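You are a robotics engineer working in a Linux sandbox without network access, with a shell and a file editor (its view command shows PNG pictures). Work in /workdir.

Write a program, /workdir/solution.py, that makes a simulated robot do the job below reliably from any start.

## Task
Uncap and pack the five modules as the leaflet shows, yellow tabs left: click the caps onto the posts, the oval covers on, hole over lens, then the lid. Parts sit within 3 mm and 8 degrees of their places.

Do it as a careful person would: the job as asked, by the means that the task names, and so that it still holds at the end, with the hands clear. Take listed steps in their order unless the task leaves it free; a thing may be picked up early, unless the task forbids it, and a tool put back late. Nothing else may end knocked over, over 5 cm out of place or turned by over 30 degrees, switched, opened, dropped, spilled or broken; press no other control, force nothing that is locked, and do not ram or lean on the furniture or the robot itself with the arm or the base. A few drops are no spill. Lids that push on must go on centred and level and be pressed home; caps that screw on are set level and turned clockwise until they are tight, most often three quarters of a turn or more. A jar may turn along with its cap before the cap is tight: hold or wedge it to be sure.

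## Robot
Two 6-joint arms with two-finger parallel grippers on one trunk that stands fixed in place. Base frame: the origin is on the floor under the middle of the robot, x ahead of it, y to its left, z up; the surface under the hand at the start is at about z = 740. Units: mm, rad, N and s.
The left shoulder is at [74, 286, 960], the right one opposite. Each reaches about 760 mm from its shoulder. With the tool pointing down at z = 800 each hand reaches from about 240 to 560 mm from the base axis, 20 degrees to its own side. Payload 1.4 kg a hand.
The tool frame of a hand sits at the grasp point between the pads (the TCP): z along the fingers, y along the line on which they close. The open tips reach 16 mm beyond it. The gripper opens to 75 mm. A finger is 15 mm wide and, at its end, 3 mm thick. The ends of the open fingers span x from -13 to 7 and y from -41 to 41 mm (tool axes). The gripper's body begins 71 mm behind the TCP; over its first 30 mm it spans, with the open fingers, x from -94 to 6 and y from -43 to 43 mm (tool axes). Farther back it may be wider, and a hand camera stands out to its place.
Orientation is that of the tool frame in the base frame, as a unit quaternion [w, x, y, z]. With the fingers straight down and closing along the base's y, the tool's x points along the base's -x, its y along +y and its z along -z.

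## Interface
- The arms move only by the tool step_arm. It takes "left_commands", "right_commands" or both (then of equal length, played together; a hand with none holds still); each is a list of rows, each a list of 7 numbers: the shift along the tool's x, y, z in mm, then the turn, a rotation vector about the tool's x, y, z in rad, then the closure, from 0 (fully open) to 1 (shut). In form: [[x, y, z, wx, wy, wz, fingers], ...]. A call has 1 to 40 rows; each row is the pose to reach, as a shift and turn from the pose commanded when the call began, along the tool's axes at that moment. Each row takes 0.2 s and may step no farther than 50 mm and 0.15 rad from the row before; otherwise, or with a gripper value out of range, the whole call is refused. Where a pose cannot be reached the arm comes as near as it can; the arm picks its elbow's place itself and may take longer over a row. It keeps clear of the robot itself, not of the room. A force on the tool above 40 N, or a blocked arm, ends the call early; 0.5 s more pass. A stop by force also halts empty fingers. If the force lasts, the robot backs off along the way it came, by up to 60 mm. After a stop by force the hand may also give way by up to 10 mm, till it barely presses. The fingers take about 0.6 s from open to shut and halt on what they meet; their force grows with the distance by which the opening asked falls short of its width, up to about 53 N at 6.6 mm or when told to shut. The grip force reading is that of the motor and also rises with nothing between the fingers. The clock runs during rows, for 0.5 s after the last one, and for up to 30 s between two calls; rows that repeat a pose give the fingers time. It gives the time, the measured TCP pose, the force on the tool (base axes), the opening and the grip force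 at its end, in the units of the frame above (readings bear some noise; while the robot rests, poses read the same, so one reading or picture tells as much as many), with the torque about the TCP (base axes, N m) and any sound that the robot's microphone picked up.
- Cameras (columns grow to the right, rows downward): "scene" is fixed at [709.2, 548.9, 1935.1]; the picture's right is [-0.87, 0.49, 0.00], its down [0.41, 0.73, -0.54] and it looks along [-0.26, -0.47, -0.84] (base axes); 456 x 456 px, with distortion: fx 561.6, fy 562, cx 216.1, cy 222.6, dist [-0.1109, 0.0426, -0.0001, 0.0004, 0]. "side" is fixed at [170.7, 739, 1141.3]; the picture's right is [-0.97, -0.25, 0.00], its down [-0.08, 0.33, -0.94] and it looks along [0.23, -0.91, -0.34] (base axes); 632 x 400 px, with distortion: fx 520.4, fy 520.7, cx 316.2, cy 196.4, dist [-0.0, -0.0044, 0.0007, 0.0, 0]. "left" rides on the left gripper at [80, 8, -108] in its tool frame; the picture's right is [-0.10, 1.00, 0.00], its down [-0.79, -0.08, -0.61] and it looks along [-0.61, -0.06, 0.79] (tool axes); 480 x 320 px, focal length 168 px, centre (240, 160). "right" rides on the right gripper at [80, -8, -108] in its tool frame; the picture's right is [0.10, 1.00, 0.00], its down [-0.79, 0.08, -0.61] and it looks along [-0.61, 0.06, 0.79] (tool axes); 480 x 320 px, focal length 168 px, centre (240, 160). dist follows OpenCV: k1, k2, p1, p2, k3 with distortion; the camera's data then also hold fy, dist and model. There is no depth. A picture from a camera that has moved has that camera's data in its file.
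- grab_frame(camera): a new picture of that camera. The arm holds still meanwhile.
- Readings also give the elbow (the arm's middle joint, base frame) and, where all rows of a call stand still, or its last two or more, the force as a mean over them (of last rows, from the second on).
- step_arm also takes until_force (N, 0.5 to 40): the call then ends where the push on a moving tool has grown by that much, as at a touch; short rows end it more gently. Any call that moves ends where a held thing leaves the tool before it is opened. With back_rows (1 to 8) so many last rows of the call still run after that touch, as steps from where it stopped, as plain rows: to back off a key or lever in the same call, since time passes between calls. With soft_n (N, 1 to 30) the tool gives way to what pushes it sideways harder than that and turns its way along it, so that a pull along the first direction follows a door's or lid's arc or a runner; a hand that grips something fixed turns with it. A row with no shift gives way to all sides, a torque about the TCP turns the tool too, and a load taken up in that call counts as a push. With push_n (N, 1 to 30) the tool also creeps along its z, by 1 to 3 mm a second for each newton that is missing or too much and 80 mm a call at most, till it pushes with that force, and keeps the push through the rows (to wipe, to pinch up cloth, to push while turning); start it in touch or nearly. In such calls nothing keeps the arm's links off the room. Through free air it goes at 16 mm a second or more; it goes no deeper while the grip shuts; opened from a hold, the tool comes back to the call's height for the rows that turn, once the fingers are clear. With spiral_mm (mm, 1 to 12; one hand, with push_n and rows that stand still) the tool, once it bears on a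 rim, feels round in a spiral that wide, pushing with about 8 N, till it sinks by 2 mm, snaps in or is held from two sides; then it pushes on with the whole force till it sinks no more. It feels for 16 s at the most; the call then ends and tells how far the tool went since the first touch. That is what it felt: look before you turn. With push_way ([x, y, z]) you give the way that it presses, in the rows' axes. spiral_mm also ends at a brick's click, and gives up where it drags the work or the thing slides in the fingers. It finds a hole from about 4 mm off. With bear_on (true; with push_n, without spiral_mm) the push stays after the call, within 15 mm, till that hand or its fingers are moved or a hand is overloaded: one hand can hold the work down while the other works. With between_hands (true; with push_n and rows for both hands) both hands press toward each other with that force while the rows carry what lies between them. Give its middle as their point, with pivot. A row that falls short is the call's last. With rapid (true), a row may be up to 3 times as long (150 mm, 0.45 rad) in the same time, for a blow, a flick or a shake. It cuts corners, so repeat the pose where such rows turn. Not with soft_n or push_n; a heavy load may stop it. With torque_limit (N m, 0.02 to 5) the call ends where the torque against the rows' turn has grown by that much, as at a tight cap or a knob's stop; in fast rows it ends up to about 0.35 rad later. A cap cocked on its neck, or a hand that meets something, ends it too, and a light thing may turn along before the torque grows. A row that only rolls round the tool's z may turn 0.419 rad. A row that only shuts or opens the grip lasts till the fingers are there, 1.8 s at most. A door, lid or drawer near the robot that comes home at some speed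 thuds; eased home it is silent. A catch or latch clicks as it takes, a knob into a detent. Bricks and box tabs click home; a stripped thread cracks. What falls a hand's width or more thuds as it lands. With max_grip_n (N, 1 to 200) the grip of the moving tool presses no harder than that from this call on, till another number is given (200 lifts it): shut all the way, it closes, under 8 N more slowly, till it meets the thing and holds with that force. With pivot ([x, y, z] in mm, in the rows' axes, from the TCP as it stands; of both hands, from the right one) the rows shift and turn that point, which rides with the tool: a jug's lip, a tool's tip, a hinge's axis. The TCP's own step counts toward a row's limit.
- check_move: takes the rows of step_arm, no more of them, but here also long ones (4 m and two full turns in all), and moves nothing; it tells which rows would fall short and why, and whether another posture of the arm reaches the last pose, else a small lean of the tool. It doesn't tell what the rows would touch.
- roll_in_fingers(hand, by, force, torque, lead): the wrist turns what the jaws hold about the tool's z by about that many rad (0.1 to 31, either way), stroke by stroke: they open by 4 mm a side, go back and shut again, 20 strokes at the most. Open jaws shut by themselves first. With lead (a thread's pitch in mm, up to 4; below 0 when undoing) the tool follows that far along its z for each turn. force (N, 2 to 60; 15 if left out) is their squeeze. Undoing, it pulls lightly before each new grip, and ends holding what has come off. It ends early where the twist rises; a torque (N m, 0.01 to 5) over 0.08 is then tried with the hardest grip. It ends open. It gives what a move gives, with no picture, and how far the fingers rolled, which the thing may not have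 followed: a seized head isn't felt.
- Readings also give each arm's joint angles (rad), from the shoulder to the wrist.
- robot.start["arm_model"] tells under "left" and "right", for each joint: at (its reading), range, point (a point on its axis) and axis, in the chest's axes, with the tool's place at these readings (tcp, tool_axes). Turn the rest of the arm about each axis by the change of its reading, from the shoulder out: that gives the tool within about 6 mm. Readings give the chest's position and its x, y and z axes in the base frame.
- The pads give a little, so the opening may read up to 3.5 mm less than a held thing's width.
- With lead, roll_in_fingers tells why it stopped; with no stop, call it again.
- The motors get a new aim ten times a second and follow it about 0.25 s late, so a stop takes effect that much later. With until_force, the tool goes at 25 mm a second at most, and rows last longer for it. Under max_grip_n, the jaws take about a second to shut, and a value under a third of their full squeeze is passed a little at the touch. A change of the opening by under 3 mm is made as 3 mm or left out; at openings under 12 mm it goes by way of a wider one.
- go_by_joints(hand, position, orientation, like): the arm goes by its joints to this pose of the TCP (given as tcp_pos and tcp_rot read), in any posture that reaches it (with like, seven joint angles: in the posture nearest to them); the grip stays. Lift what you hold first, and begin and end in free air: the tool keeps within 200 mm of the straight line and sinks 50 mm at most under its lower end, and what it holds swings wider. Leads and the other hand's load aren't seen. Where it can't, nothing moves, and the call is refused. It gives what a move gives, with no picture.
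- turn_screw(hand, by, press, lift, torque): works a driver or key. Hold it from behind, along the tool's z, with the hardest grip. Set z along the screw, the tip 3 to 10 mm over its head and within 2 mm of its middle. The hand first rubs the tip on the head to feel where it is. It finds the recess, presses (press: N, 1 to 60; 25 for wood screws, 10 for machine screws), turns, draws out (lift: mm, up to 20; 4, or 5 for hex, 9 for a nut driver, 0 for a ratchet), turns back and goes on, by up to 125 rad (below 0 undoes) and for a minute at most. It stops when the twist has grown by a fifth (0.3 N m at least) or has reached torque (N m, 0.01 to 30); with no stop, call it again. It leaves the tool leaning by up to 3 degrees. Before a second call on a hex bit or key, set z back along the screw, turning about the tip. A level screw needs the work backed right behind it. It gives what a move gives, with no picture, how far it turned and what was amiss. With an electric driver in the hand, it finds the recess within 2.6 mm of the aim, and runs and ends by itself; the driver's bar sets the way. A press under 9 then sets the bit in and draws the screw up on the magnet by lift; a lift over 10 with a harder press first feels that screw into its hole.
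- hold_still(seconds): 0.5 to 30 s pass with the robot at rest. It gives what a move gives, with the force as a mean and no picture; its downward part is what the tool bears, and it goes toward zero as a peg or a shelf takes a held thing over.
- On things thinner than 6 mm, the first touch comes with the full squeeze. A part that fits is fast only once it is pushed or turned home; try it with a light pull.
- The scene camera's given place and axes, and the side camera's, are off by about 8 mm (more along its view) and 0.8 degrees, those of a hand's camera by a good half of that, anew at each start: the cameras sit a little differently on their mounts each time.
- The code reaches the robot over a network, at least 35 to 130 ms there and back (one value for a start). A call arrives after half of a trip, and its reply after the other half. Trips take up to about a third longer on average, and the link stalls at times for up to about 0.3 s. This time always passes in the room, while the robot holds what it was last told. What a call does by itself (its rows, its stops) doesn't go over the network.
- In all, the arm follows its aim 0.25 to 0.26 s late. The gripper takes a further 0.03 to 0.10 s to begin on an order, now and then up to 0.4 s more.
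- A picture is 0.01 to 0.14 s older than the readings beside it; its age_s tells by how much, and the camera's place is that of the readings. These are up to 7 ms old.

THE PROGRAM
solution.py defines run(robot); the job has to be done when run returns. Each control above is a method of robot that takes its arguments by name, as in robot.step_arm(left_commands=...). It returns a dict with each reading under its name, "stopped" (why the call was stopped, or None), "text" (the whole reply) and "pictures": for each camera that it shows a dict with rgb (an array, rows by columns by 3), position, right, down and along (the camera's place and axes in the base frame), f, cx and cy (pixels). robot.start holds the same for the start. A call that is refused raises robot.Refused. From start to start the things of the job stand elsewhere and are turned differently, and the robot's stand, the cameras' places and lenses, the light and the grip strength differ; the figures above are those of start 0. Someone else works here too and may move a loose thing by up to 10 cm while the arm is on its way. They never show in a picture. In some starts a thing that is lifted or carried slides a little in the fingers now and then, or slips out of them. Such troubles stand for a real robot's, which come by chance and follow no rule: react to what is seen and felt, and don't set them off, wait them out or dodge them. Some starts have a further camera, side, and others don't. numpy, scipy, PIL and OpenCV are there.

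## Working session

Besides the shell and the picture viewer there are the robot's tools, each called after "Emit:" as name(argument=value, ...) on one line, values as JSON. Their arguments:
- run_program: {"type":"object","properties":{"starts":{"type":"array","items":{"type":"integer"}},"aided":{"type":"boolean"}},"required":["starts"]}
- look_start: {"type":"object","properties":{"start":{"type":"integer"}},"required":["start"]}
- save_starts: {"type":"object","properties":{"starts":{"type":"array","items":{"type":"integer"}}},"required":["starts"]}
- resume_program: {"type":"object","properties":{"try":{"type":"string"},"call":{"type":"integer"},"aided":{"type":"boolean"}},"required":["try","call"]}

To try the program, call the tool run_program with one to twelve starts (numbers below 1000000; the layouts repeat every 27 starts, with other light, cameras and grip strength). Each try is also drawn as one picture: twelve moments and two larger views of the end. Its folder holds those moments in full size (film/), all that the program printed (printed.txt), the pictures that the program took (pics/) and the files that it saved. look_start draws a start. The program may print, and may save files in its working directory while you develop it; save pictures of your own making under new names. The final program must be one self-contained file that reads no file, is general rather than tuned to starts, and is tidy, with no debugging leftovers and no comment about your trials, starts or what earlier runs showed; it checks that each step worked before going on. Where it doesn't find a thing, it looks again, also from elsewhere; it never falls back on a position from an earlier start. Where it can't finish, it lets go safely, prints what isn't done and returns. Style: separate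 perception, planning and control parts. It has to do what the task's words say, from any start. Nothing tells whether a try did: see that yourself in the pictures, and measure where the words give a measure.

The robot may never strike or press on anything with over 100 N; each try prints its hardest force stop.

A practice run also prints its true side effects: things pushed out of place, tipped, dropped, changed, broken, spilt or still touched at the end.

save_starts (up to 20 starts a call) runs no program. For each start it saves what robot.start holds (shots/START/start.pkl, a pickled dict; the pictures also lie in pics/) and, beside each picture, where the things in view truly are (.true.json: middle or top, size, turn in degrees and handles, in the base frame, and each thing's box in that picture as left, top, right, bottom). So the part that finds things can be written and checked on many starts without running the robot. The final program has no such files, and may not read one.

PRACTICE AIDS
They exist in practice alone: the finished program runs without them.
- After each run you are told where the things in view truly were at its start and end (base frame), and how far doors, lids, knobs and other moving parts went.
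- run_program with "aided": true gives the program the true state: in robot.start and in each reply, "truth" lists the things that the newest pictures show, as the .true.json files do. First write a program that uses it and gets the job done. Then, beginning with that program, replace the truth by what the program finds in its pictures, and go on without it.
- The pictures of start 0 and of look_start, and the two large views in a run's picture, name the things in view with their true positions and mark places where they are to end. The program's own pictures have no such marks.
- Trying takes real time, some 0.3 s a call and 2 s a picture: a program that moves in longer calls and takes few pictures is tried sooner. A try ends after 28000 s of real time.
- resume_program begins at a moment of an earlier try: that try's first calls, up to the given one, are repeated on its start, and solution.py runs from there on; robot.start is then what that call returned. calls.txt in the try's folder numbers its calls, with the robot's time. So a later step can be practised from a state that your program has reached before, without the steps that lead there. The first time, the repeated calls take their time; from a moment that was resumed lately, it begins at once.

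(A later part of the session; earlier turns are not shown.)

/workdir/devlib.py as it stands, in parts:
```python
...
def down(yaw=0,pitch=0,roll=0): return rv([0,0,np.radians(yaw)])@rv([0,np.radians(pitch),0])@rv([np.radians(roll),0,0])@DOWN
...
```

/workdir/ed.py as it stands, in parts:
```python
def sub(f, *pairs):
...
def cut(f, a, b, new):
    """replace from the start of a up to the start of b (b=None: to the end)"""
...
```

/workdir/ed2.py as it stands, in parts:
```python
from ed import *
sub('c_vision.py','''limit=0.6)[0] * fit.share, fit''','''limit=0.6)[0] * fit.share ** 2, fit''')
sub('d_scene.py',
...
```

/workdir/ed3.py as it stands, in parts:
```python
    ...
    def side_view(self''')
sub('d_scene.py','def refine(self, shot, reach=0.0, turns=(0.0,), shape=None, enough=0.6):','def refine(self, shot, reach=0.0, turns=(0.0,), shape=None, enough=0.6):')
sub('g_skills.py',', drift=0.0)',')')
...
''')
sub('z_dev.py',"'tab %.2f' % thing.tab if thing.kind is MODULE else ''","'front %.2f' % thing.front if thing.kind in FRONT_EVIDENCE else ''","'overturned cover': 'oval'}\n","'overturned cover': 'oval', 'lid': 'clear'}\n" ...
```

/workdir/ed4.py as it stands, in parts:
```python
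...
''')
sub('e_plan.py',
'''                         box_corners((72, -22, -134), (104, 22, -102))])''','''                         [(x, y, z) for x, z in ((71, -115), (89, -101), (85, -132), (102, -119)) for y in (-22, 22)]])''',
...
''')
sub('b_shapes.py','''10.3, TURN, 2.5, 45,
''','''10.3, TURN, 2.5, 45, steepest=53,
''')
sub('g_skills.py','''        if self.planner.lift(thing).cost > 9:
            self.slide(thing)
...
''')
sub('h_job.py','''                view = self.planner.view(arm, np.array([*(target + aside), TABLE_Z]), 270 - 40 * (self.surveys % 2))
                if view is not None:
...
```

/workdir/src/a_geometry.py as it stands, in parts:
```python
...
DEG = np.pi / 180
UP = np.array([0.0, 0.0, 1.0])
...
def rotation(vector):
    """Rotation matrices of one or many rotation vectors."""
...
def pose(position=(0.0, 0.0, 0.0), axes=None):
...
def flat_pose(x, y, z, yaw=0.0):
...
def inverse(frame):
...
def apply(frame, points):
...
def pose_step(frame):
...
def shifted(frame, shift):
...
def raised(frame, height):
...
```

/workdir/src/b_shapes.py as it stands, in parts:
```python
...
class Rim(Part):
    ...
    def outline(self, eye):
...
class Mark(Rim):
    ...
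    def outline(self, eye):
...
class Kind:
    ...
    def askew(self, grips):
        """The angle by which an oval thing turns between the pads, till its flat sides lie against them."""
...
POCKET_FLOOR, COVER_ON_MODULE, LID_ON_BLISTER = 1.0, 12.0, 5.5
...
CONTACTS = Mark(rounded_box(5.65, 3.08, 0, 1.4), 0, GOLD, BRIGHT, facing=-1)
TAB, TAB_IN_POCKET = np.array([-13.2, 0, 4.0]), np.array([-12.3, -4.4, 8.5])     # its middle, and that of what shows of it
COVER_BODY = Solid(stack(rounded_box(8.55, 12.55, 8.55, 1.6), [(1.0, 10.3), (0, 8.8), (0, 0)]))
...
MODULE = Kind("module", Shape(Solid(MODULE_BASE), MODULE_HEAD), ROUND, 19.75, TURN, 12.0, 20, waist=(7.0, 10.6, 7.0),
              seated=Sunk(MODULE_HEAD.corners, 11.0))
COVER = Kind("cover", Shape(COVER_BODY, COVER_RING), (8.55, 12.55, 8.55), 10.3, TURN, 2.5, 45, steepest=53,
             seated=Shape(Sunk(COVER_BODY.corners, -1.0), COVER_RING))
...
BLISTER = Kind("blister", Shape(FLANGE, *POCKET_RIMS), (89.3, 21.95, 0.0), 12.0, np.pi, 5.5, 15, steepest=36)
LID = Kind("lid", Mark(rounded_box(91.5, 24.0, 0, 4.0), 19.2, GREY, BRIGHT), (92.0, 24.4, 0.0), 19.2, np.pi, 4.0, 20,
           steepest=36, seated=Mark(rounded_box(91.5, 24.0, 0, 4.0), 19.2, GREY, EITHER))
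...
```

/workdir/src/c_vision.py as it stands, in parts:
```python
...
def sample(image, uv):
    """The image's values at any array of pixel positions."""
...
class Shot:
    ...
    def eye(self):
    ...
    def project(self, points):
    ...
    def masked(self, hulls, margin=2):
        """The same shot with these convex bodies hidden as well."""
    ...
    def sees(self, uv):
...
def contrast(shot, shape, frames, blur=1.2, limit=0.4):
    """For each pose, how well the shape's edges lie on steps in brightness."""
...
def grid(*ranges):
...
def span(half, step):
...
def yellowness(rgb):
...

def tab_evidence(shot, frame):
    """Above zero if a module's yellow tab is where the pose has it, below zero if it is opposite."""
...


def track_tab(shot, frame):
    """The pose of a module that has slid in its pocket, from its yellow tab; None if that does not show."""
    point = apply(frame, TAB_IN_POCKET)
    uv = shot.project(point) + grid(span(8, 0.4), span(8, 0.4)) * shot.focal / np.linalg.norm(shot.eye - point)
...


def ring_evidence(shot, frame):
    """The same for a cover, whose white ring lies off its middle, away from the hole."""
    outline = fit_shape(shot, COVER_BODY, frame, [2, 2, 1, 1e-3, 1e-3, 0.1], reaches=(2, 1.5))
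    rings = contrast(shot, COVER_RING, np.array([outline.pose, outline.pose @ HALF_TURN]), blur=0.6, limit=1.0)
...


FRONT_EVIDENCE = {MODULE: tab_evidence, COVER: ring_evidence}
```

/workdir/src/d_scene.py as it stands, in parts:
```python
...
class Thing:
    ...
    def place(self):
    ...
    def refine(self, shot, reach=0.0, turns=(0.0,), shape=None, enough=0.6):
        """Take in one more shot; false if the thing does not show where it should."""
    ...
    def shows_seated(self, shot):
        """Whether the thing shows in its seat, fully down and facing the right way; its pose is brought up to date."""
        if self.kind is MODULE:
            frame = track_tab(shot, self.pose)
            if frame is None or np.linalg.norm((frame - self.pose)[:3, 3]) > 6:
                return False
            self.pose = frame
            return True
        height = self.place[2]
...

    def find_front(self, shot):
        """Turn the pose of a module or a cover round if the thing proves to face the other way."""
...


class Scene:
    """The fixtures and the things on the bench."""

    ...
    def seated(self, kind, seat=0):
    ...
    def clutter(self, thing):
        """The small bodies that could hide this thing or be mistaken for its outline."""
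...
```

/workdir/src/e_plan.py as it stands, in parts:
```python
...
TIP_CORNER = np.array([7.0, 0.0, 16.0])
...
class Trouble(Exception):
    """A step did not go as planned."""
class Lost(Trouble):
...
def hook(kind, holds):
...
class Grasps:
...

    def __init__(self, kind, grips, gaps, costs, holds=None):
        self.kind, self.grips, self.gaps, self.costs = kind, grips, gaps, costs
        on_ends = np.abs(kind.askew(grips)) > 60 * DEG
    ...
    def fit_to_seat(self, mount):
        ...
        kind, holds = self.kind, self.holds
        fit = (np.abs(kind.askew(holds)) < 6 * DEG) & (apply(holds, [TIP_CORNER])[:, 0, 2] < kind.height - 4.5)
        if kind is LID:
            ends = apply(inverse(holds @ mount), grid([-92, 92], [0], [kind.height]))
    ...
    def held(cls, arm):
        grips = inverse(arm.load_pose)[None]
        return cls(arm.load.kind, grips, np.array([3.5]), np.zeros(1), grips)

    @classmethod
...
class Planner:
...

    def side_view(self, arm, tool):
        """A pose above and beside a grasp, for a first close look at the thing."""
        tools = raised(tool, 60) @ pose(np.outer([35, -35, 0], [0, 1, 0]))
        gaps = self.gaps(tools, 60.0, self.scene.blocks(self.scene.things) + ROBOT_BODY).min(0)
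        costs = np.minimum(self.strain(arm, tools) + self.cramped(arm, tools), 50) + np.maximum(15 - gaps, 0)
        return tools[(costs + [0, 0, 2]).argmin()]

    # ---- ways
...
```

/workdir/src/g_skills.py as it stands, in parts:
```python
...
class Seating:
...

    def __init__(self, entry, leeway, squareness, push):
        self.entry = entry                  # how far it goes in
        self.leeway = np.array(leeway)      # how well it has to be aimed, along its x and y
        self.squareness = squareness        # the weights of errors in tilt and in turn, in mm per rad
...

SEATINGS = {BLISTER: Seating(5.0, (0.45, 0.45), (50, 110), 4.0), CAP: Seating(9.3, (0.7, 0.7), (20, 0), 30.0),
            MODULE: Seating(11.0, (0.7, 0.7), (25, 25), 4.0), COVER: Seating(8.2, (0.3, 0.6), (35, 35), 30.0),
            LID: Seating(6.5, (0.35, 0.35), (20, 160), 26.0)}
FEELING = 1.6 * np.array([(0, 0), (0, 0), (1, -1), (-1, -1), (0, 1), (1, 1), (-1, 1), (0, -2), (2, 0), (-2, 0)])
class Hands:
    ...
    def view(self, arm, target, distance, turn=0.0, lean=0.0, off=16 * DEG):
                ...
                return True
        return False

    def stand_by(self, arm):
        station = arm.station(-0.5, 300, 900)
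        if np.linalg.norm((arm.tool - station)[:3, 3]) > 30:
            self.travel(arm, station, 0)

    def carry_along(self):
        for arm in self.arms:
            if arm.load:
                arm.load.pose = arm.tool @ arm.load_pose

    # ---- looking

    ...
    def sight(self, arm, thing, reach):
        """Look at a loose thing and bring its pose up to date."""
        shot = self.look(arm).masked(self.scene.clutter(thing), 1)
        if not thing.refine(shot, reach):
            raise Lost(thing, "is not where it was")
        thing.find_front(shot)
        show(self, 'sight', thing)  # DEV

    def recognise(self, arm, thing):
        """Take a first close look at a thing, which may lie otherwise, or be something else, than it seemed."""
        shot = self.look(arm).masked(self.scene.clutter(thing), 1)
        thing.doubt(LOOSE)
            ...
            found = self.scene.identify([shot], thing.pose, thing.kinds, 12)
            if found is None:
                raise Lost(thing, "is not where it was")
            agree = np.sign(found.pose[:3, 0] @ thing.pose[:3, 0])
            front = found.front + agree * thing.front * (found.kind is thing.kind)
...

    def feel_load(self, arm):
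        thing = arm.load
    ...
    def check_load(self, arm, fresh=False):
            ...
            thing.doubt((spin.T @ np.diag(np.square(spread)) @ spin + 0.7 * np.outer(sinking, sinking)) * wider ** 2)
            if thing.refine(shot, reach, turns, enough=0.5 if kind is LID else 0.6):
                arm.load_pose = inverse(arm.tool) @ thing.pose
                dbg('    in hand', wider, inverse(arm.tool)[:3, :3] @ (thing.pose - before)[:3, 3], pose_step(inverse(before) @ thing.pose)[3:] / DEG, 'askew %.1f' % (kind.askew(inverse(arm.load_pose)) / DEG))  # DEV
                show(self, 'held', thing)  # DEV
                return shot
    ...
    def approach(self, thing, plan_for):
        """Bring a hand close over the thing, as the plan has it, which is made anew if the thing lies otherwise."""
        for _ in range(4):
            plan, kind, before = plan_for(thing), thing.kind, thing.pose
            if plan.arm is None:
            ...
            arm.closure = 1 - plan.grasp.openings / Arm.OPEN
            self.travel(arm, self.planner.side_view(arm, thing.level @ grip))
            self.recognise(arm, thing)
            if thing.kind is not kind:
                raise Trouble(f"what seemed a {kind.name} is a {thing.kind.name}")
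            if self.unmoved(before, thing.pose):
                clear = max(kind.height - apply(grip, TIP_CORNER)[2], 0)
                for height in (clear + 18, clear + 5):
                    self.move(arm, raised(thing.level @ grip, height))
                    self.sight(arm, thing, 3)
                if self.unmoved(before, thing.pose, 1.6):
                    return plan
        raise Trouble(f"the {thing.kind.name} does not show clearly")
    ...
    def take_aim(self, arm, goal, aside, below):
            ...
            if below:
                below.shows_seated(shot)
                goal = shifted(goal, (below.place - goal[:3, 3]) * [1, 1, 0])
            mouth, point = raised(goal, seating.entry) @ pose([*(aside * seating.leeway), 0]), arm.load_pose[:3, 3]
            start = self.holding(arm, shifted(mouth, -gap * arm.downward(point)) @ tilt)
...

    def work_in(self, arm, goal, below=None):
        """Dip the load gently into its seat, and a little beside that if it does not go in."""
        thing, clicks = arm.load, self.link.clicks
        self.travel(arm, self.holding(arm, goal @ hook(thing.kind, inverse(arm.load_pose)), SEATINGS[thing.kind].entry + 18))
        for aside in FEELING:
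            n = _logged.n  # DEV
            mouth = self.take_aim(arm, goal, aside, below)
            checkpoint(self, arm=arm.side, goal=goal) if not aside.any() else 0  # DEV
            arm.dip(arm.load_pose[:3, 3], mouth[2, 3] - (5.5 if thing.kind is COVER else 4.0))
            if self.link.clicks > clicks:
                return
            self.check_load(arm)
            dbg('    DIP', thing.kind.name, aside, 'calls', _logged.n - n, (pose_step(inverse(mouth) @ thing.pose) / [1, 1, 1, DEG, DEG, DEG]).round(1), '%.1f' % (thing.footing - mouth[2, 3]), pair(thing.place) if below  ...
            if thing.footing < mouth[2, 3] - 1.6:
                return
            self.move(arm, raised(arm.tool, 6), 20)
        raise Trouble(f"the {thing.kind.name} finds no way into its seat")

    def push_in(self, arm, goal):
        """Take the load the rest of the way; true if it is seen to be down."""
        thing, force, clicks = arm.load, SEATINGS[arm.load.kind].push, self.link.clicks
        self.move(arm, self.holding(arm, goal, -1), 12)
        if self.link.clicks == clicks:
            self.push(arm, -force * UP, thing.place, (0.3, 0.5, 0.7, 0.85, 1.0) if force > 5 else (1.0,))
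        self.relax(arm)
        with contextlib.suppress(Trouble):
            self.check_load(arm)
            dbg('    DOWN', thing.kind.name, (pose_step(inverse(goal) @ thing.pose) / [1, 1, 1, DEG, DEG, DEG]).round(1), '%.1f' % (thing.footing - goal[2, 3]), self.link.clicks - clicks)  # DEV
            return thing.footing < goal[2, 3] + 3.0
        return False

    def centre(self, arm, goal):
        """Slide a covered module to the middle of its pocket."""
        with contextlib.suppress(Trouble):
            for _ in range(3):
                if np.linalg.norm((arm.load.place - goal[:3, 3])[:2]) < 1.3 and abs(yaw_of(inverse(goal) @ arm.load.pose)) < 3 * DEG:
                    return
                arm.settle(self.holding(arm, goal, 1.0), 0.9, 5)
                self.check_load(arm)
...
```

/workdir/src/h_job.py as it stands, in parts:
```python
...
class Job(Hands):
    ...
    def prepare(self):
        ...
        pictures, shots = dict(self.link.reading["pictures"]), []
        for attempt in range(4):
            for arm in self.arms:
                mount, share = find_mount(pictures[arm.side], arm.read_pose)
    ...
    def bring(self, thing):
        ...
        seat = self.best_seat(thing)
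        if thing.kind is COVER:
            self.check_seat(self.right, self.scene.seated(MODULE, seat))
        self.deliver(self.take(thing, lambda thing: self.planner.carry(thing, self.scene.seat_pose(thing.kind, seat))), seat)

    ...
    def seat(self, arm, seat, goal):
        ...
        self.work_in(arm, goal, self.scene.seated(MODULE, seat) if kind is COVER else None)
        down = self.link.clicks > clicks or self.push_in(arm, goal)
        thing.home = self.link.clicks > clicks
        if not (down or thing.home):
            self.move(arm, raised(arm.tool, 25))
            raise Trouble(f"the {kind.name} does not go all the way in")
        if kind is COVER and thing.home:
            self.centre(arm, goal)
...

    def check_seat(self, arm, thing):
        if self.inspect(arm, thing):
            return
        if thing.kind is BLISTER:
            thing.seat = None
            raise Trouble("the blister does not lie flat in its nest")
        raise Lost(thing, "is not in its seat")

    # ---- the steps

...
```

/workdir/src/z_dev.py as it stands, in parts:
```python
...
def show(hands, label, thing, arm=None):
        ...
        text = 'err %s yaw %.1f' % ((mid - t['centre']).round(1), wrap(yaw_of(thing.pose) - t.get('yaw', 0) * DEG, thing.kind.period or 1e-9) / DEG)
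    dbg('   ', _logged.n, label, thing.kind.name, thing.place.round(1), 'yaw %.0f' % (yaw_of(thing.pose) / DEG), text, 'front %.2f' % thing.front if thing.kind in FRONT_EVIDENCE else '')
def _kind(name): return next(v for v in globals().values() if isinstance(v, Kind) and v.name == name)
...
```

```bash
cd /workdir && cat > ed5.py <<'E'
from ed import *
sub('b_shapes.py',
"TAB, TAB_IN_POCKET = np.array([-13.2, 0, 4.0]), np.array([-12.3, -4.4, 8.5])     # its middle, and that of what shows of it",
"TAB = np.array([-12.3, -4.4, 8.5])")
cut('c_vision.py', "def tab_evidence(shot, frame):", "def track_tab", '''def tab_turn(shot, frame):
    """By how much a module's pose has to be turned for the yellow tab to be where it shows; None if it does not."""
    turns = np.arange(-np.pi, np.pi, 2 * DEG)
    frames = frame @ pose(axes=rotation(turns[:, None] * UP))
    points = apply(frames, TAB + grid([-0.3], span(3, 1.5), [-1.5, -0.5, 0.5]))
    uv, rays = shot.project(points), shot.eye - points.mean(1)
    facing = (frames[:, :3, 0] * rays).sum(1) < 0.25 * np.linalg.norm(rays, axis=1)
    yellow = yellowness(sample(shot.rgb, uv))
    scores = (yellow - np.median(yellow)).mean(1) * facing
    best = scores.argmax()
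    return turns[best] - 1.5 * DEG if scores[best] > 0.15 and shot.sees(uv[best]).mean() > 0.7 else None


''')
sub('c_vision.py', "apply(frame, TAB_IN_POCKET)", "apply(frame, TAB)",
'''def ring_evidence(shot, frame):
    """The same for a cover, whose white ring lies off its middle, away from the hole."""
''',
'''def turn_about_tab(shot, frame):
    """The pose of a module whose tab is placed well, turned so that its head fits too; None if that does not show."""
    turns = span(36 * DEG, DEG)
    frames = frame @ pose(TAB, rotation(turns[:, None] * UP)) @ pose(-TAB)
    scores = contrast(shot, MODULE.seated, frames, blur=0.6, limit=1.0)
    return frames[max(scores.argmax() - 1, 0)] if scores.max() > 0.25 else None


def ring_evidence(shot, frame):
    """Above zero if a cover's white ring, which lies off its middle, is where the pose has it; below if opposite."""
''',
"""

FRONT_EVIDENCE = {MODULE: tab_evidence, COVER: ring_evidence}""", "")
cut('d_scene.py', "    def find_front(self, shot):", "class Scene", '''    def find_front(self, shot, least=0.0):
        """Turn the pose of a module or a cover if the thing proves to face another way."""
        turn = tab_turn(shot, self.pose) if self.kind is MODULE else None
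        if turn is not None:
            self.front = 1.0
        elif self.kind is COVER:
            self.front += ring_evidence(shot, self.pose)
            turn, self.front = np.pi * (self.front < 0), abs(self.front)
        if turn is not None and abs(turn) > least:
            spin = np.kron(np.eye(2), rotation(turn * UP))
            self.pose, self.covariance = self.pose @ flat_pose(0, 0, 0, turn), spin.T @ self.covariance @ spin


''')
sub('d_scene.py',
"""            frame = track_tab(shot, self.pose)
            if frame is None or np.linalg.norm((frame - self.pose)[:3, 3]) > 6:
                return False
""",
"""            frame = track_tab(shot, self.pose)
            frame = None if frame is None else turn_about_tab(shot, frame)
            if frame is None or np.linalg.norm((frame - self.pose)[:3, 3]) > 6:
                return False
""")
sub('e_plan.py',
"""    def __init__(self, kind, grips, gaps, costs, holds=None):
""",
"""    def __init__(self, kind, grips, gaps, costs, holds=None):
""",
"""        fit = (np.abs(kind.askew(holds)) < 6 * DEG) & (apply(holds, [TIP_CORNER])[:, 0, 2] < kind.height - 4.5)
""",
"""        fit = (np.abs(kind.askew(self.grips)) < 6.5 * DEG) & (apply(holds, [TIP_CORNER])[:, 0, 2] < kind.height - 4.5)
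        if kind.oval:
            fit &= self.widths < 2 * kind.waist[0] + 0.55
""",
"""        return cls(arm.load.kind, grips, np.array([3.5]), np.zeros(1), grips)
""",
"""        held = cls(arm.load.kind, grips, np.array([3.5]), np.zeros(1), grips)
        held.widths = np.array([arm.width])
        return held
""",
'''    def side_view(self, arm, tool):
        """A pose above and beside a grasp, for a first close look at the thing."""
        tools = raised(tool, 60) @ pose(np.outer([35, -35, 0], [0, 1, 0]))
''',
'''    def side_views(self, arm, tool):
        """Poses above and beside a grasp, the best first, for a close look at the thing."""
        tools = raised(tool, 60) @ pose([[0, 35, 0], [0, -35, 0], [-45, 0, 0], [0, 0, 0]])
''',
"        return tools[(costs + [0, 0, 2]).argmin()]\n",
"""        order = np.argsort(costs + [0, 0, 1.5, 2])
        return tools[order[:max(np.count_nonzero(costs < 12), 1)]]
""")
sub('g_skills.py',
"""    def __init__(self, entry, leeway, squareness, push):
        self.entry = entry                  # how far it goes in
""",
"""    def __init__(self, entry, inside, leeway, squareness, push):
        self.entry = entry                  # how far it goes in
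        self.inside = inside                # how much of that it has to have gone before it may be pushed
""",
"Seating(5.0, (0.45", "Seating(5.0, 1.6, (0.45", "Seating(9.3, (", "Seating(9.3, -2.0, (", "Seating(11.0, (", "Seating(11.0, 1.2, (",
"Seating(8.2, (", "Seating(8.2, 1.2, (", "Seating(6.5, (", "Seating(6.5, 1.6, (",
'''        """Look at a loose thing and bring its pose up to date."""
        shot = self.look(arm).masked(self.scene.clutter(thing), 1)
        if not thing.refine(shot, reach):
            raise Lost(thing, "is not where it was")
        thing.find_front(shot)
        show(self, 'sight', thing)  # DEV
''',
'''        """Look at a loose thing and bring its pose up to date; false if it does not show."""
        shot = self.look(arm).masked(self.scene.clutter(thing), 1)
        if not thing.refine(shot, reach):
            return False
        thing.find_front(shot)
        show(self, 'sight', thing)  # DEV
        return True
''',
'''        """Take a first close look at a thing, which may lie otherwise, or be something else, than it seemed."""
''',
'''        """The same for a first close look: the thing may lie otherwise, or be something else, than it seemed."""
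''',
"""            if found is None:
                raise Lost(thing, "is not where it was")
""",
"""            if found is None:
                return False
""",
"""            raise Lost(thing, "is not where it was")
        thing.find_front(shot)
        show(self, 'recognise', thing)  # DEV
""",
"""            return False
        thing.find_front(shot)
        show(self, 'recognise', thing)  # DEV
        return True

    def look_over(self, arm, thing, grip):
        \"\"\"Recognise the thing from beside its grasp; from other sides too, since a glare may hide its outline.\"\"\"
        for tool in self.planner.side_views(arm, thing.level @ grip):
            self.travel(arm, tool)
            if self.recognise(arm, thing):
                return
        raise Lost(thing, "is not where it was")
""",
"""            if thing.refine(shot, reach, turns, enough=0.5 if kind is LID else 0.6):
""",
"""            if thing.refine(shot, reach, turns, enough=0.5 if kind is LID else 0.6):
                if kind is MODULE:
                    thing.find_front(shot, 7 * DEG)
""",
"""        for _ in range(4):
            plan, kind, before""", """        for attempt in range(4):
            plan, kind, before""",
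"""            self.travel(arm, self.planner.side_view(arm, thing.level @ grip))
            self.recognise(arm, thing)
""", """            self.look_over(arm, thing, grip)
""",
"""                clear = max(kind.height - apply(grip, TIP_CORNER)[2], 0)
""", """                clear, seen = max(kind.height - apply(grip, TIP_CORNER)[2], 0), False
""",
"""                    self.sight(arm, thing, 3)
                if self.unmoved(before, thing.pose, 1.6):
""", """                    seen |= self.sight(arm, thing, 3)
                if (seen or attempt > 0) and self.unmoved(before, thing.pose, 1.6):
""",
"""                below.shows_seated(shot)
                goal = shifted(goal, (below.place - goal[:3, 3]) * [1, 1, 0])
""",
"""                tracked = track_tab(shot, below.pose)
                below.pose = below.pose if tracked is None else tracked
                goal = raised(below.pose, COVER_ON_MODULE)
""")
cut('g_skills.py', "    def work_in(self, arm, goal, below=None):", "    def centre(", '''    def work_in(self, arm, goal, below=None):
        """Dip the load gently into its seat, or a little beside that if it does not go in, and push it down."""
        thing, seating, clicks = arm.load, SEATINGS[arm.load.kind], self.link.clicks
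        for attempt, aside in enumerate(FEELING):
            if attempt == 0 or below and attempt % 3 == 0:
                if below:
                    self.check_seat(arm, below)
                over = raised(below.pose, COVER_ON_MODULE) if below else goal
                self.travel(arm, self.holding(arm, over @ hook(thing.kind, inverse(arm.load_pose)), seating.entry + 18))
            n = _logged.n  # DEV
            mouth = self.take_aim(arm, goal, aside, below)
            checkpoint(self, arm=arm.side, goal=goal) if not aside.any() else 0  # DEV
            arm.dip(arm.load_pose[:3, 3], mouth[2, 3] - (5.5 if thing.kind is COVER else 4.0))
            if self.link.clicks > clicks:
                return
            self.check_load(arm)
            dbg('    DIP', thing.kind.name, aside, 'calls', _logged.n - n, (pose_step(inverse(mouth) @ thing.pose) / [1, 1, 1, DEG, DEG, DEG]).round(1), '%.1f' % (thing.footing - mouth[2, 3]), pair(thing.place) if below else '')  # DEV
            if thing.footing < mouth[2, 3] - seating.inside and self.push_in(arm, goal):
                return
            self.move(arm, raised(arm.tool, max(mouth[2, 3] - thing.place[2], 0) + 6), 20)
        raise Trouble(f"the {thing.kind.name} finds no way into its seat")

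    def push_in(self, arm, goal):
        """Take the load the rest of the way; true if it clicks or is seen to be down."""
        thing, force, clicks = arm.load, SEATINGS[arm.load.kind].push, self.link.clicks
        self.move(arm, self.holding(arm, goal, -1), 12)
        if self.link.clicks == clicks:
            self.push(arm, -force * UP, thing.place, (0.3, 0.5, 0.7, 0.85, 1.0) if force > 5 else (1.0,))
        self.relax(arm)
        try:
            self.check_load(arm)
        except Trouble:
            if self.link.clicks == clicks:
                raise
        dbg('    DOWN', thing.kind.name, (pose_step(inverse(goal) @ thing.pose) / [1, 1, 1, DEG, DEG, DEG]).round(1), '%.1f' % (thing.footing - goal[2, 3]), self.link.clicks - clicks)  # DEV
        return self.link.clicks > clicks or thing.footing < goal[2, 3] + 3.0

''')
sub('g_skills.py', "    def feel_load(self, arm):", '''    def check_seat(self, arm, thing):
        if self.inspect(arm, thing):
            return
        if thing.kind is BLISTER:
            thing.seat = None
            raise Trouble("the blister does not lie flat in its nest")
        raise Lost(thing, "is not in its seat")

    def feel_load(self, arm):''')
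cut('h_job.py', "    def check_seat(self, arm, thing):", "    # ---- the steps", "")
sub('h_job.py',
"""        if thing.kind is COVER:
            self.check_seat(self.right, self.scene.seated(MODULE, seat))
""", "",
"""        down = self.link.clicks > clicks or self.push_in(arm, goal)
        thing.home = self.link.clicks > clicks
        if not (down or thing.home):
            self.move(arm, raised(arm.tool, 25))
            raise Trouble(f"the {kind.name} does not go all the way in")
""", """        thing.home = self.link.clicks > clicks
""")
sub('z_dev.py', "if thing.kind in FRONT_EVIDENCE else", "if thing.kind in (MODULE, COVER) else")
E
python ed5.py; grep -n "FRONT_EVIDENCE\|side_view(\|TAB_IN\|\.front" src/*.py | cut -c1-140; grep -n "^def sample" -A8 src/c_vision.py
```

```text
src/d_scene.py:19:        self.front = 0.0                                    # the evidence that it faces as the pose has it
src/d_scene.py:100:            self.front = 1.0
src/d_scene.py:102:            self.front += ring_evidence(shot, self.pose)
src/d_scene.py:103:            turn, self.front = np.pi * (self.front < 0), abs(self.front)
src/g_skills.py:119:            front = found.front + agree * thing.front * (found.kind is thing.kind)
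src/g_skills.py:120:            thing.kind, thing.pose, thing.front = found.kind, found.pose, front
src/z_dev.py:27:    dbg('   ', _logged.n, label, thing.kind.name, thing.place.round(1), 'yaw %.0f' % (yaw_of(thing.pose) / DEG), text, 'fron
15:def sample(image, uv):
16-    """The image's values at any array of pixel positions."""
17-    flat = np.asarray(uv, np.float32).reshape(-1, 2)
18-    padded = np.zeros((-(-len(flat) // 1024) * 1024, 2), np.float32)
19-    padded[:len(flat)] = flat
20-    if not len(flat):
21-        return np.zeros(np.shape(uv)[:-1] + image.shape[2:], image.dtype)
22-    values = cv2.remap(image, padded.reshape(-1, 1024, 2), None, cv2.INTER_CUBIC, borderMode=cv2.BORDER_REPLICATE)
23-    return values.reshape((-1,) + image.shape[2:])[:len(flat)].reshape(np.shape(uv)[:-1] + image.shape[2:])
```

```bash
cd /workdir; ls; wc -l src/*.py; cat mk.sh; cat e20.py; cat dv.sh
```

```text
a1.py
a2.py
a3.py
ba.py
ck.py
dev.txt
devlib.py
dips.py
dv.sh
e1.py
e10.py
e11.py
e12.py
e13.py
e14.py
e15.py
e16.py
e17.py
e18.py
e2.py
e20.py
e21.py
e22.py
e23.py
e24.py
e25.py
e3.py
e4.py
e5.py
e6.py
e7.py
e8.py
e9.py
ed.py
ed1.py
ed2.py
ed3.py
ed4.py
ed5.py
edge.py
g1.py
g2.py
grip.pkl
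h1.py
h2.py
ins.pkl
jl.py
k1.py
k10.py
k2.pkl
k2.py
k3.py
k4.py
k5.py
k6.py
k7.pkl
k7.py
k8.py
k9.pkl
k9.py
lib.py
lid0.pkl
lidv.py
lp.py
m1.py
m10.py
m2.py
m3.py
m4.py
m5.py
m6.py
m7.py
m8.py
m9.py
mk.sh
mods.pkl
mont.py
nd.npy
nd.py
nd2.py
old
p1.py
p2.py
p3.pkl
p3.py
pics
plate.pkl
plate2.pkl
plot.py
q1.py
runs
s1.py
s2.py
s3.py
s4.py
s5.py
s6.py
shots
solution.py
src
src_bak1
src_bak2
src_bak3
start0
t.py
t1.py
t10.py
t11.py
t12.py
t2.py
t3.py
t4.py
t5.py
t6.py
t7.py
t8.py
t9.py
truth.py
up.py
v
x_common.py
   191 src/a_geometry.py
   309 src/b_shapes.py
   354 src/c_vision.py
   290 src/d_scene.py
   423 src/e_plan.py
   335 src/f_arm.py
   522 src/g_skills.py
   257 src/h_job.py
    59 src/z_dev.py
  2740 total
#!/bin/bash
cat src/[a-y]_*.py src/z_dev.py "$@" > solution.py
import traceback, os
def only(job, kind, n=3):
    for _ in range(12):
        if not job.free_seats(kind) or n == 0: return
        try: job.advance(kind); checkpoint(job)
        except Trouble as t: n -= 1; job.recover(t)
def guarded(f):
    try: f()
    except Exception: dbg(traceback.format_exc()); print('EXC', traceback.format_exc()[-200:])
    finally: save_log()
def run(robot):
    job = Job(robot); start = int(os.getcwd().split('start')[-1].split('_')[0])
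    def body():
        job.prepare(); checkpoint(job)
        if 270 <= start < 540:
            only(job, BLISTER); only(job, LID)
        else:
            job.work()
        job.finish(); print('calls', _logged.n, 'cpu %.0f' % time.process_time())
    guarded(body)
#!/bin/bash
f=runs/$1/dev.txt; [ -f $f ] || f=$(ls runs/$1*/dev.txt | head -1)
grep -v "cal \|survey cap\|survey cover\|plate \|checkpoint\|mount" $f | cut -c1-${W:-170} | sed 's/^ *//; s/  */ /g'
```

```bash
cd /workdir; cat src/h_job.py
```

```text
# ======================================================================================
# The job
# ======================================================================================

class Job(Hands):
    """The steps of the leaflet, one after the other, each tried again if it goes wrong."""

    STEPS = {BLISTER: "the blister in its nest", CAP: "caps on the posts", MODULE: "modules in the pockets",
             COVER: "covers on the modules", LID: "the lid on the blister"}
    SOURCES = {CAP: (CAP, CAPPED), COVER: (COVER, OVERTURNED_COVER)}
    SURVEY = {"left": [(300, 180), (300, 400), (470, 400), (470, 180)],
              "right": [(250, -50), (230, -250), (230, -420), (400, -450), (400, -250), (580, -400), (580, -150)]}
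    PATIENCE = 10       # the mishaps that are put up with in one step of the leaflet

    def __init__(self, robot):
        super().__init__(robot)
        self.uncapped, self.surveys, self.survey_due = 0, 0, True

    # ---- getting to know the bench

    def prepare(self):
        """Find the plate, and learn the errors of cameras and arms."""
        pictures, shots = dict(self.link.reading["pictures"]), []
        for attempt in range(4):
            for arm in self.arms:
                mount, share = find_mount(pictures[arm.side], arm.read_pose)
                arm.mount = mount if share > 0.6 or arm.mount is None else arm.mount
                dbg('  mount %.2f' % share)  # DEV
            self.scene.plate = guess_plate([Shot(picture) for picture in pictures.values()])
            if self.scene.plate is not None:
                self.calibration.start_over(self.scene.plate)
                shots = []
                for arm in (self.right, self.left):
                    self.stand_by(self.planner.other(arm))
                    shots.append(self.calibrate(arm))
                if min(map(len, shots)) >= 3:
                    self.calibration.fix_plate()
                    self.scene.find_leaflet(sum(shots, [])[::3])
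                    return
            for arm in self.arms:
                self.travel(arm, arm.station(0.25 * attempt - 0.2, 270, 930))
            pictures = {camera: self.link.picture(camera) for camera in pictures}
        self.scene.plate = None
        raise Trouble("the plate with the posts is not to be found")

    def survey(self):
        """Look over the whole bench, each time from other places, for what is missing."""
        scene, shots = self.scene, []
        aside = 50 * bool(self.surveys) * np.array([np.cos(2.4 * self.surveys), np.sin(2.4 * self.surveys)])
        for arm in self.arms:
            self.stand_by(self.planner.other(arm))
            arm.closure = 0.0
            for target in self.SURVEY[arm.side]:
                if self.view(arm, np.array([*(target + aside), TABLE_Z]), 270 - 30 * (self.surveys % 2)):
                    shots.append(self.look(arm))
        self.surveys, self.survey_due = self.surveys + 1, False
        if len(scene.trays) < len(TRAY_SIZES):
            scene.find_trays(shots)
        scene.confirm(shots)
        for kind in (BLISTER, LID):
            if not scene.count(kind):
                scene.find_long(shots, kind)
        if scene.count(MODULE) < self.uncapped:
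            scene.find_in_pockets(shots)
        scene.find_small(shots, {CAPPED: 5 - self.uncapped - scene.count(CAPPED), CAP: self.uncapped - scene.count(CAP),
                                 MODULE: self.uncapped - scene.count(MODULE), COVER: 5 - scene.count(COVER, OVERTURNED_COVER)})
        for thing in scene.things: show(self, 'survey', thing) if thing.seat is None else 0  # DEV

    # ---- seats

    def free_seats(self, kind):
        seats = [seat for seat in range(1 if kind.long else 5) if not self.scene.seated(kind, seat)]
        return [seat for seat in seats if kind is not COVER or self.scene.seated(MODULE, seat)]

    def best_seat(self, thing):
        """The free seat that is easiest to fill with this thing."""
        takings, seats = self.planner.takings(thing), self.free_seats(thing.kind)
        costs = [min(self.planner.direct(thing, self.scene.seat_pose(thing.kind, seat), takings).cost, 9) for seat in seats]
        return seats[int(np.argmin(costs))]

    def bring(self, thing):
        """Take the thing and carry it to a seat, or to a free spot from where that is easier."""
        seat = self.best_seat(thing)
        self.deliver(self.take(thing, lambda thing: self.planner.carry(thing, self.scene.seat_pose(thing.kind, seat))), seat)

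    def deliver(self, arm, seat):
        thing = arm.load
        plan = self.planner.carry(thing, self.scene.seat_pose(thing.kind, seat))
        dbg('  deliver', thing.kind.name, seat, 'cost %.1f' % plan.cost, plan.final)  # DEV
        if plan.final and thing.kind is LID:
            self.close_pack(arm, plan.goal)
        elif plan.final:
            self.seat(arm, seat, plan.goal)
        else:
            self.set_down(arm, self.planner.parking(arm) if plan.goal is None else plan.goal)

    def seat(self, arm, seat, goal):
        """Put the load into its seat, press it home and see that it is there."""
        thing, kind, clicks = arm.load, arm.load.kind, self.link.clicks
        spot = self.planner.touch_spot(arm, goal) if kind is COVER else None
        if spot is not None:
            self.find_foot(arm, spot)
        self.work_in(arm, goal, self.scene.seated(MODULE, seat) if kind is COVER else None)
        thing.home = self.link.clicks > clicks
        if kind is COVER and thing.home:
            self.centre(arm, goal)
        self.let_go(arm)
        thing.pose, thing.seat = self.scene.seat_pose(kind, seat), seat
        self.move(arm, raised(arm.tool, 25), 60, 0)
        checkpoint(self, arm=arm.side)  # DEV
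        if kind in (CAP, COVER) and not thing.home:
            thing.home = self.press_home(thing, SEATINGS[kind].push)
        if not thing.home:
            self.check_seat(arm, thing)

    def close_pack(self, arm, goal):
        """Let the lid slip over the blister by its own weight, and press it home with the finger tips."""
        lid, seating = arm.load, SEATINGS[LID]
        self.gauge_lid(arm)
        self.hover(arm, goal, seating.entry + 2.0)
        self.let_go(arm)
        lid.pose, lid.seat = goal, 0
        self.look(arm)
        self.move(arm, raised(arm.tool, 30), 60, 0)
        self.inspect(arm, lid); lid.pose = goal  # DEV
        checkpoint(self)  # DEV
        lid.home = self.press_home(lid, seating.push)
        self.inspect(arm, lid); lid.pose = goal  # DEV

    # ---- the steps

    def uncap(self, capped):
        """Pull the cap off between the hands, click it onto a post, and put the bare module by."""
        scene = self.scene
        holder = self.take(capped, self.planner.lift)
        taker = self.planner.other(holder)
        module = self.join(holder, MODULE, CONTACTS, 40)
        self.met = {arm.side: (arm.q, arm.slack) for arm in self.arms}
        self.pull_apart(holder, taker)
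        cap = Thing(CAP, capped.pose)
        holder.load, holder.load_pose = cap, holder.load_pose @ pose(CAP_ON_MODULE * UP)
        scene.forget(capped)
        scene.things += [cap, module]
        self.uncapped += 1
        self.stand_by(taker)
        self.check_load(holder, fresh=True)
        self.deliver(holder, self.best_seat(cap))
        self.put_by(self.hand_back(taker))

    def put_by(self, arm):
        """Set a bare module down where it is handy for the pocket that will be its own."""
        seat = self.free_seats(MODULE)[len(self.scene.loose(MODULE)) - 1]
        plan = self.planner.relay(arm.load, self.scene.seat_pose(MODULE, seat), self.planner.takings(arm.load))
        self.set_down(arm, self.planner.parking(arm) if plan.goal is None else plan.goal)

    def turn_over(self, overturned):
        """Pass a cover that lies upside down to the other hand, which sets it down the right way up."""
        giver = self.take(overturned, self.planner.lift)
        overturned.kind, giver.load_pose = COVER, giver.load_pose @ COVER_FLIP
        try:
            cover = self.join(giver, COVER, COVER_RING, 30)
        finally:
            overturned.kind, giver.load_pose = OVERTURNED_COVER, giver.load_pose @ COVER_FLIP
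        self.scene.forget(overturned)
        self.scene.things.append(cover)
        self.let_go(giver, 8)
        self.draw_back(giver, -cover.pose[:3, 2])
        self.stand_by(giver)
        taker = self.planner.other(giver)
        self.set_down(taker, self.planner.parking(taker))

    def advance(self, kind):
        """Do one piece of work toward filling the seats of this kind."""
        things = self.scene.loose(*self.SOURCES.get(kind, (kind,)))
        if self.survey_due:
            return self.survey()
        if not things:
            self.survey_due = True
            raise Trouble(f"no {kind.name} is in sight")
        thing = min(things, key=lambda thing: (thing.failures, thing.kind is not kind, self.planner.lift(thing).cost))
        inside = [other for other in self.scene.loose(*SMALL_KINDS) if kind is BLISTER and other.lies_in(thing)]
        try:
            if inside:
                arm = self.take(inside[0], self.planner.lift)
                self.set_down(arm, self.planner.parking(arm))
            else:
                {CAPPED: self.uncap, OVERTURNED_COVER: self.turn_over}.get(thing.kind, self.bring)(thing)
        except Trouble:
            thing.failures += 1
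            raise

    def recover(self, trouble):
        """Get both hands free again, with what they hold set down."""
        for _ in range(5):
            dbg('TROUBLE', trouble); checkpoint(self)  # DEV
            if isinstance(trouble, Lost):
                self.scene.forget(trouble.thing)
                self.survey_due = True
            try:
                for arm in self.arms:
                    self.feel_load(arm)
                for arm in sorted(self.arms, key=lambda arm: arm.from_below):
                    if arm.from_below:
                        self.put_by(self.hand_back(arm))
                    elif arm.load:
                        self.set_down(arm, self.planner.parking(arm))
                return
            except Trouble as another:
                trouble = another
        raise trouble

    def undone(self):
        counts = {kind: sum(thing.kind is kind and thing.seat is not None for thing in self.scene.things) for kind in self.STEPS}
        return [text if kind.long else f"{5 - counts[kind]} {text}" for kind, text in self.STEPS.items()
                if counts[kind] < (1 if kind.long else 5)]

    def next_step(self, mishaps):
        """The first step of the leaflet that is still open and can be worked on, or None."""
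        steps = [BLISTER] if self.free_seats(BLISTER) else [kind for kind in self.STEPS if self.free_seats(kind)]
        return next((kind for kind in steps if mishaps[kind] <= self.PATIENCE and (kind is not LID or len(steps) == 1)), None)

    def work(self):
        mishaps = collections.Counter()
        for _ in range(120):
            kind = self.next_step(mishaps)
            if kind is None:
                return
            try:
                self.advance(kind)
                checkpoint(self)  # DEV
            except Trouble as trouble:
                mishaps[kind] += 1
                self.recover(trouble)

    def finish(self):
        """Leave nothing in the fingers, take the hands clear, and tell what is not done."""
        for arm in self.arms:
            with contextlib.suppress(Trouble):
                if arm.load:
                    self.lay_down(arm)
        for arm in self.arms:
            with contextlib.suppress(Trouble):
                self.stand_by(arm)
        print("Not done: " + ", ".join(self.undone()) if self.undone() else "All five modules are packed.")


def run(robot):
    job = Job(robot)
    try:
        job.prepare()
        job.work()
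    except Trouble as trouble:
        print(f"Giving up: {trouble}.")
    finally:
        job.finish()
```

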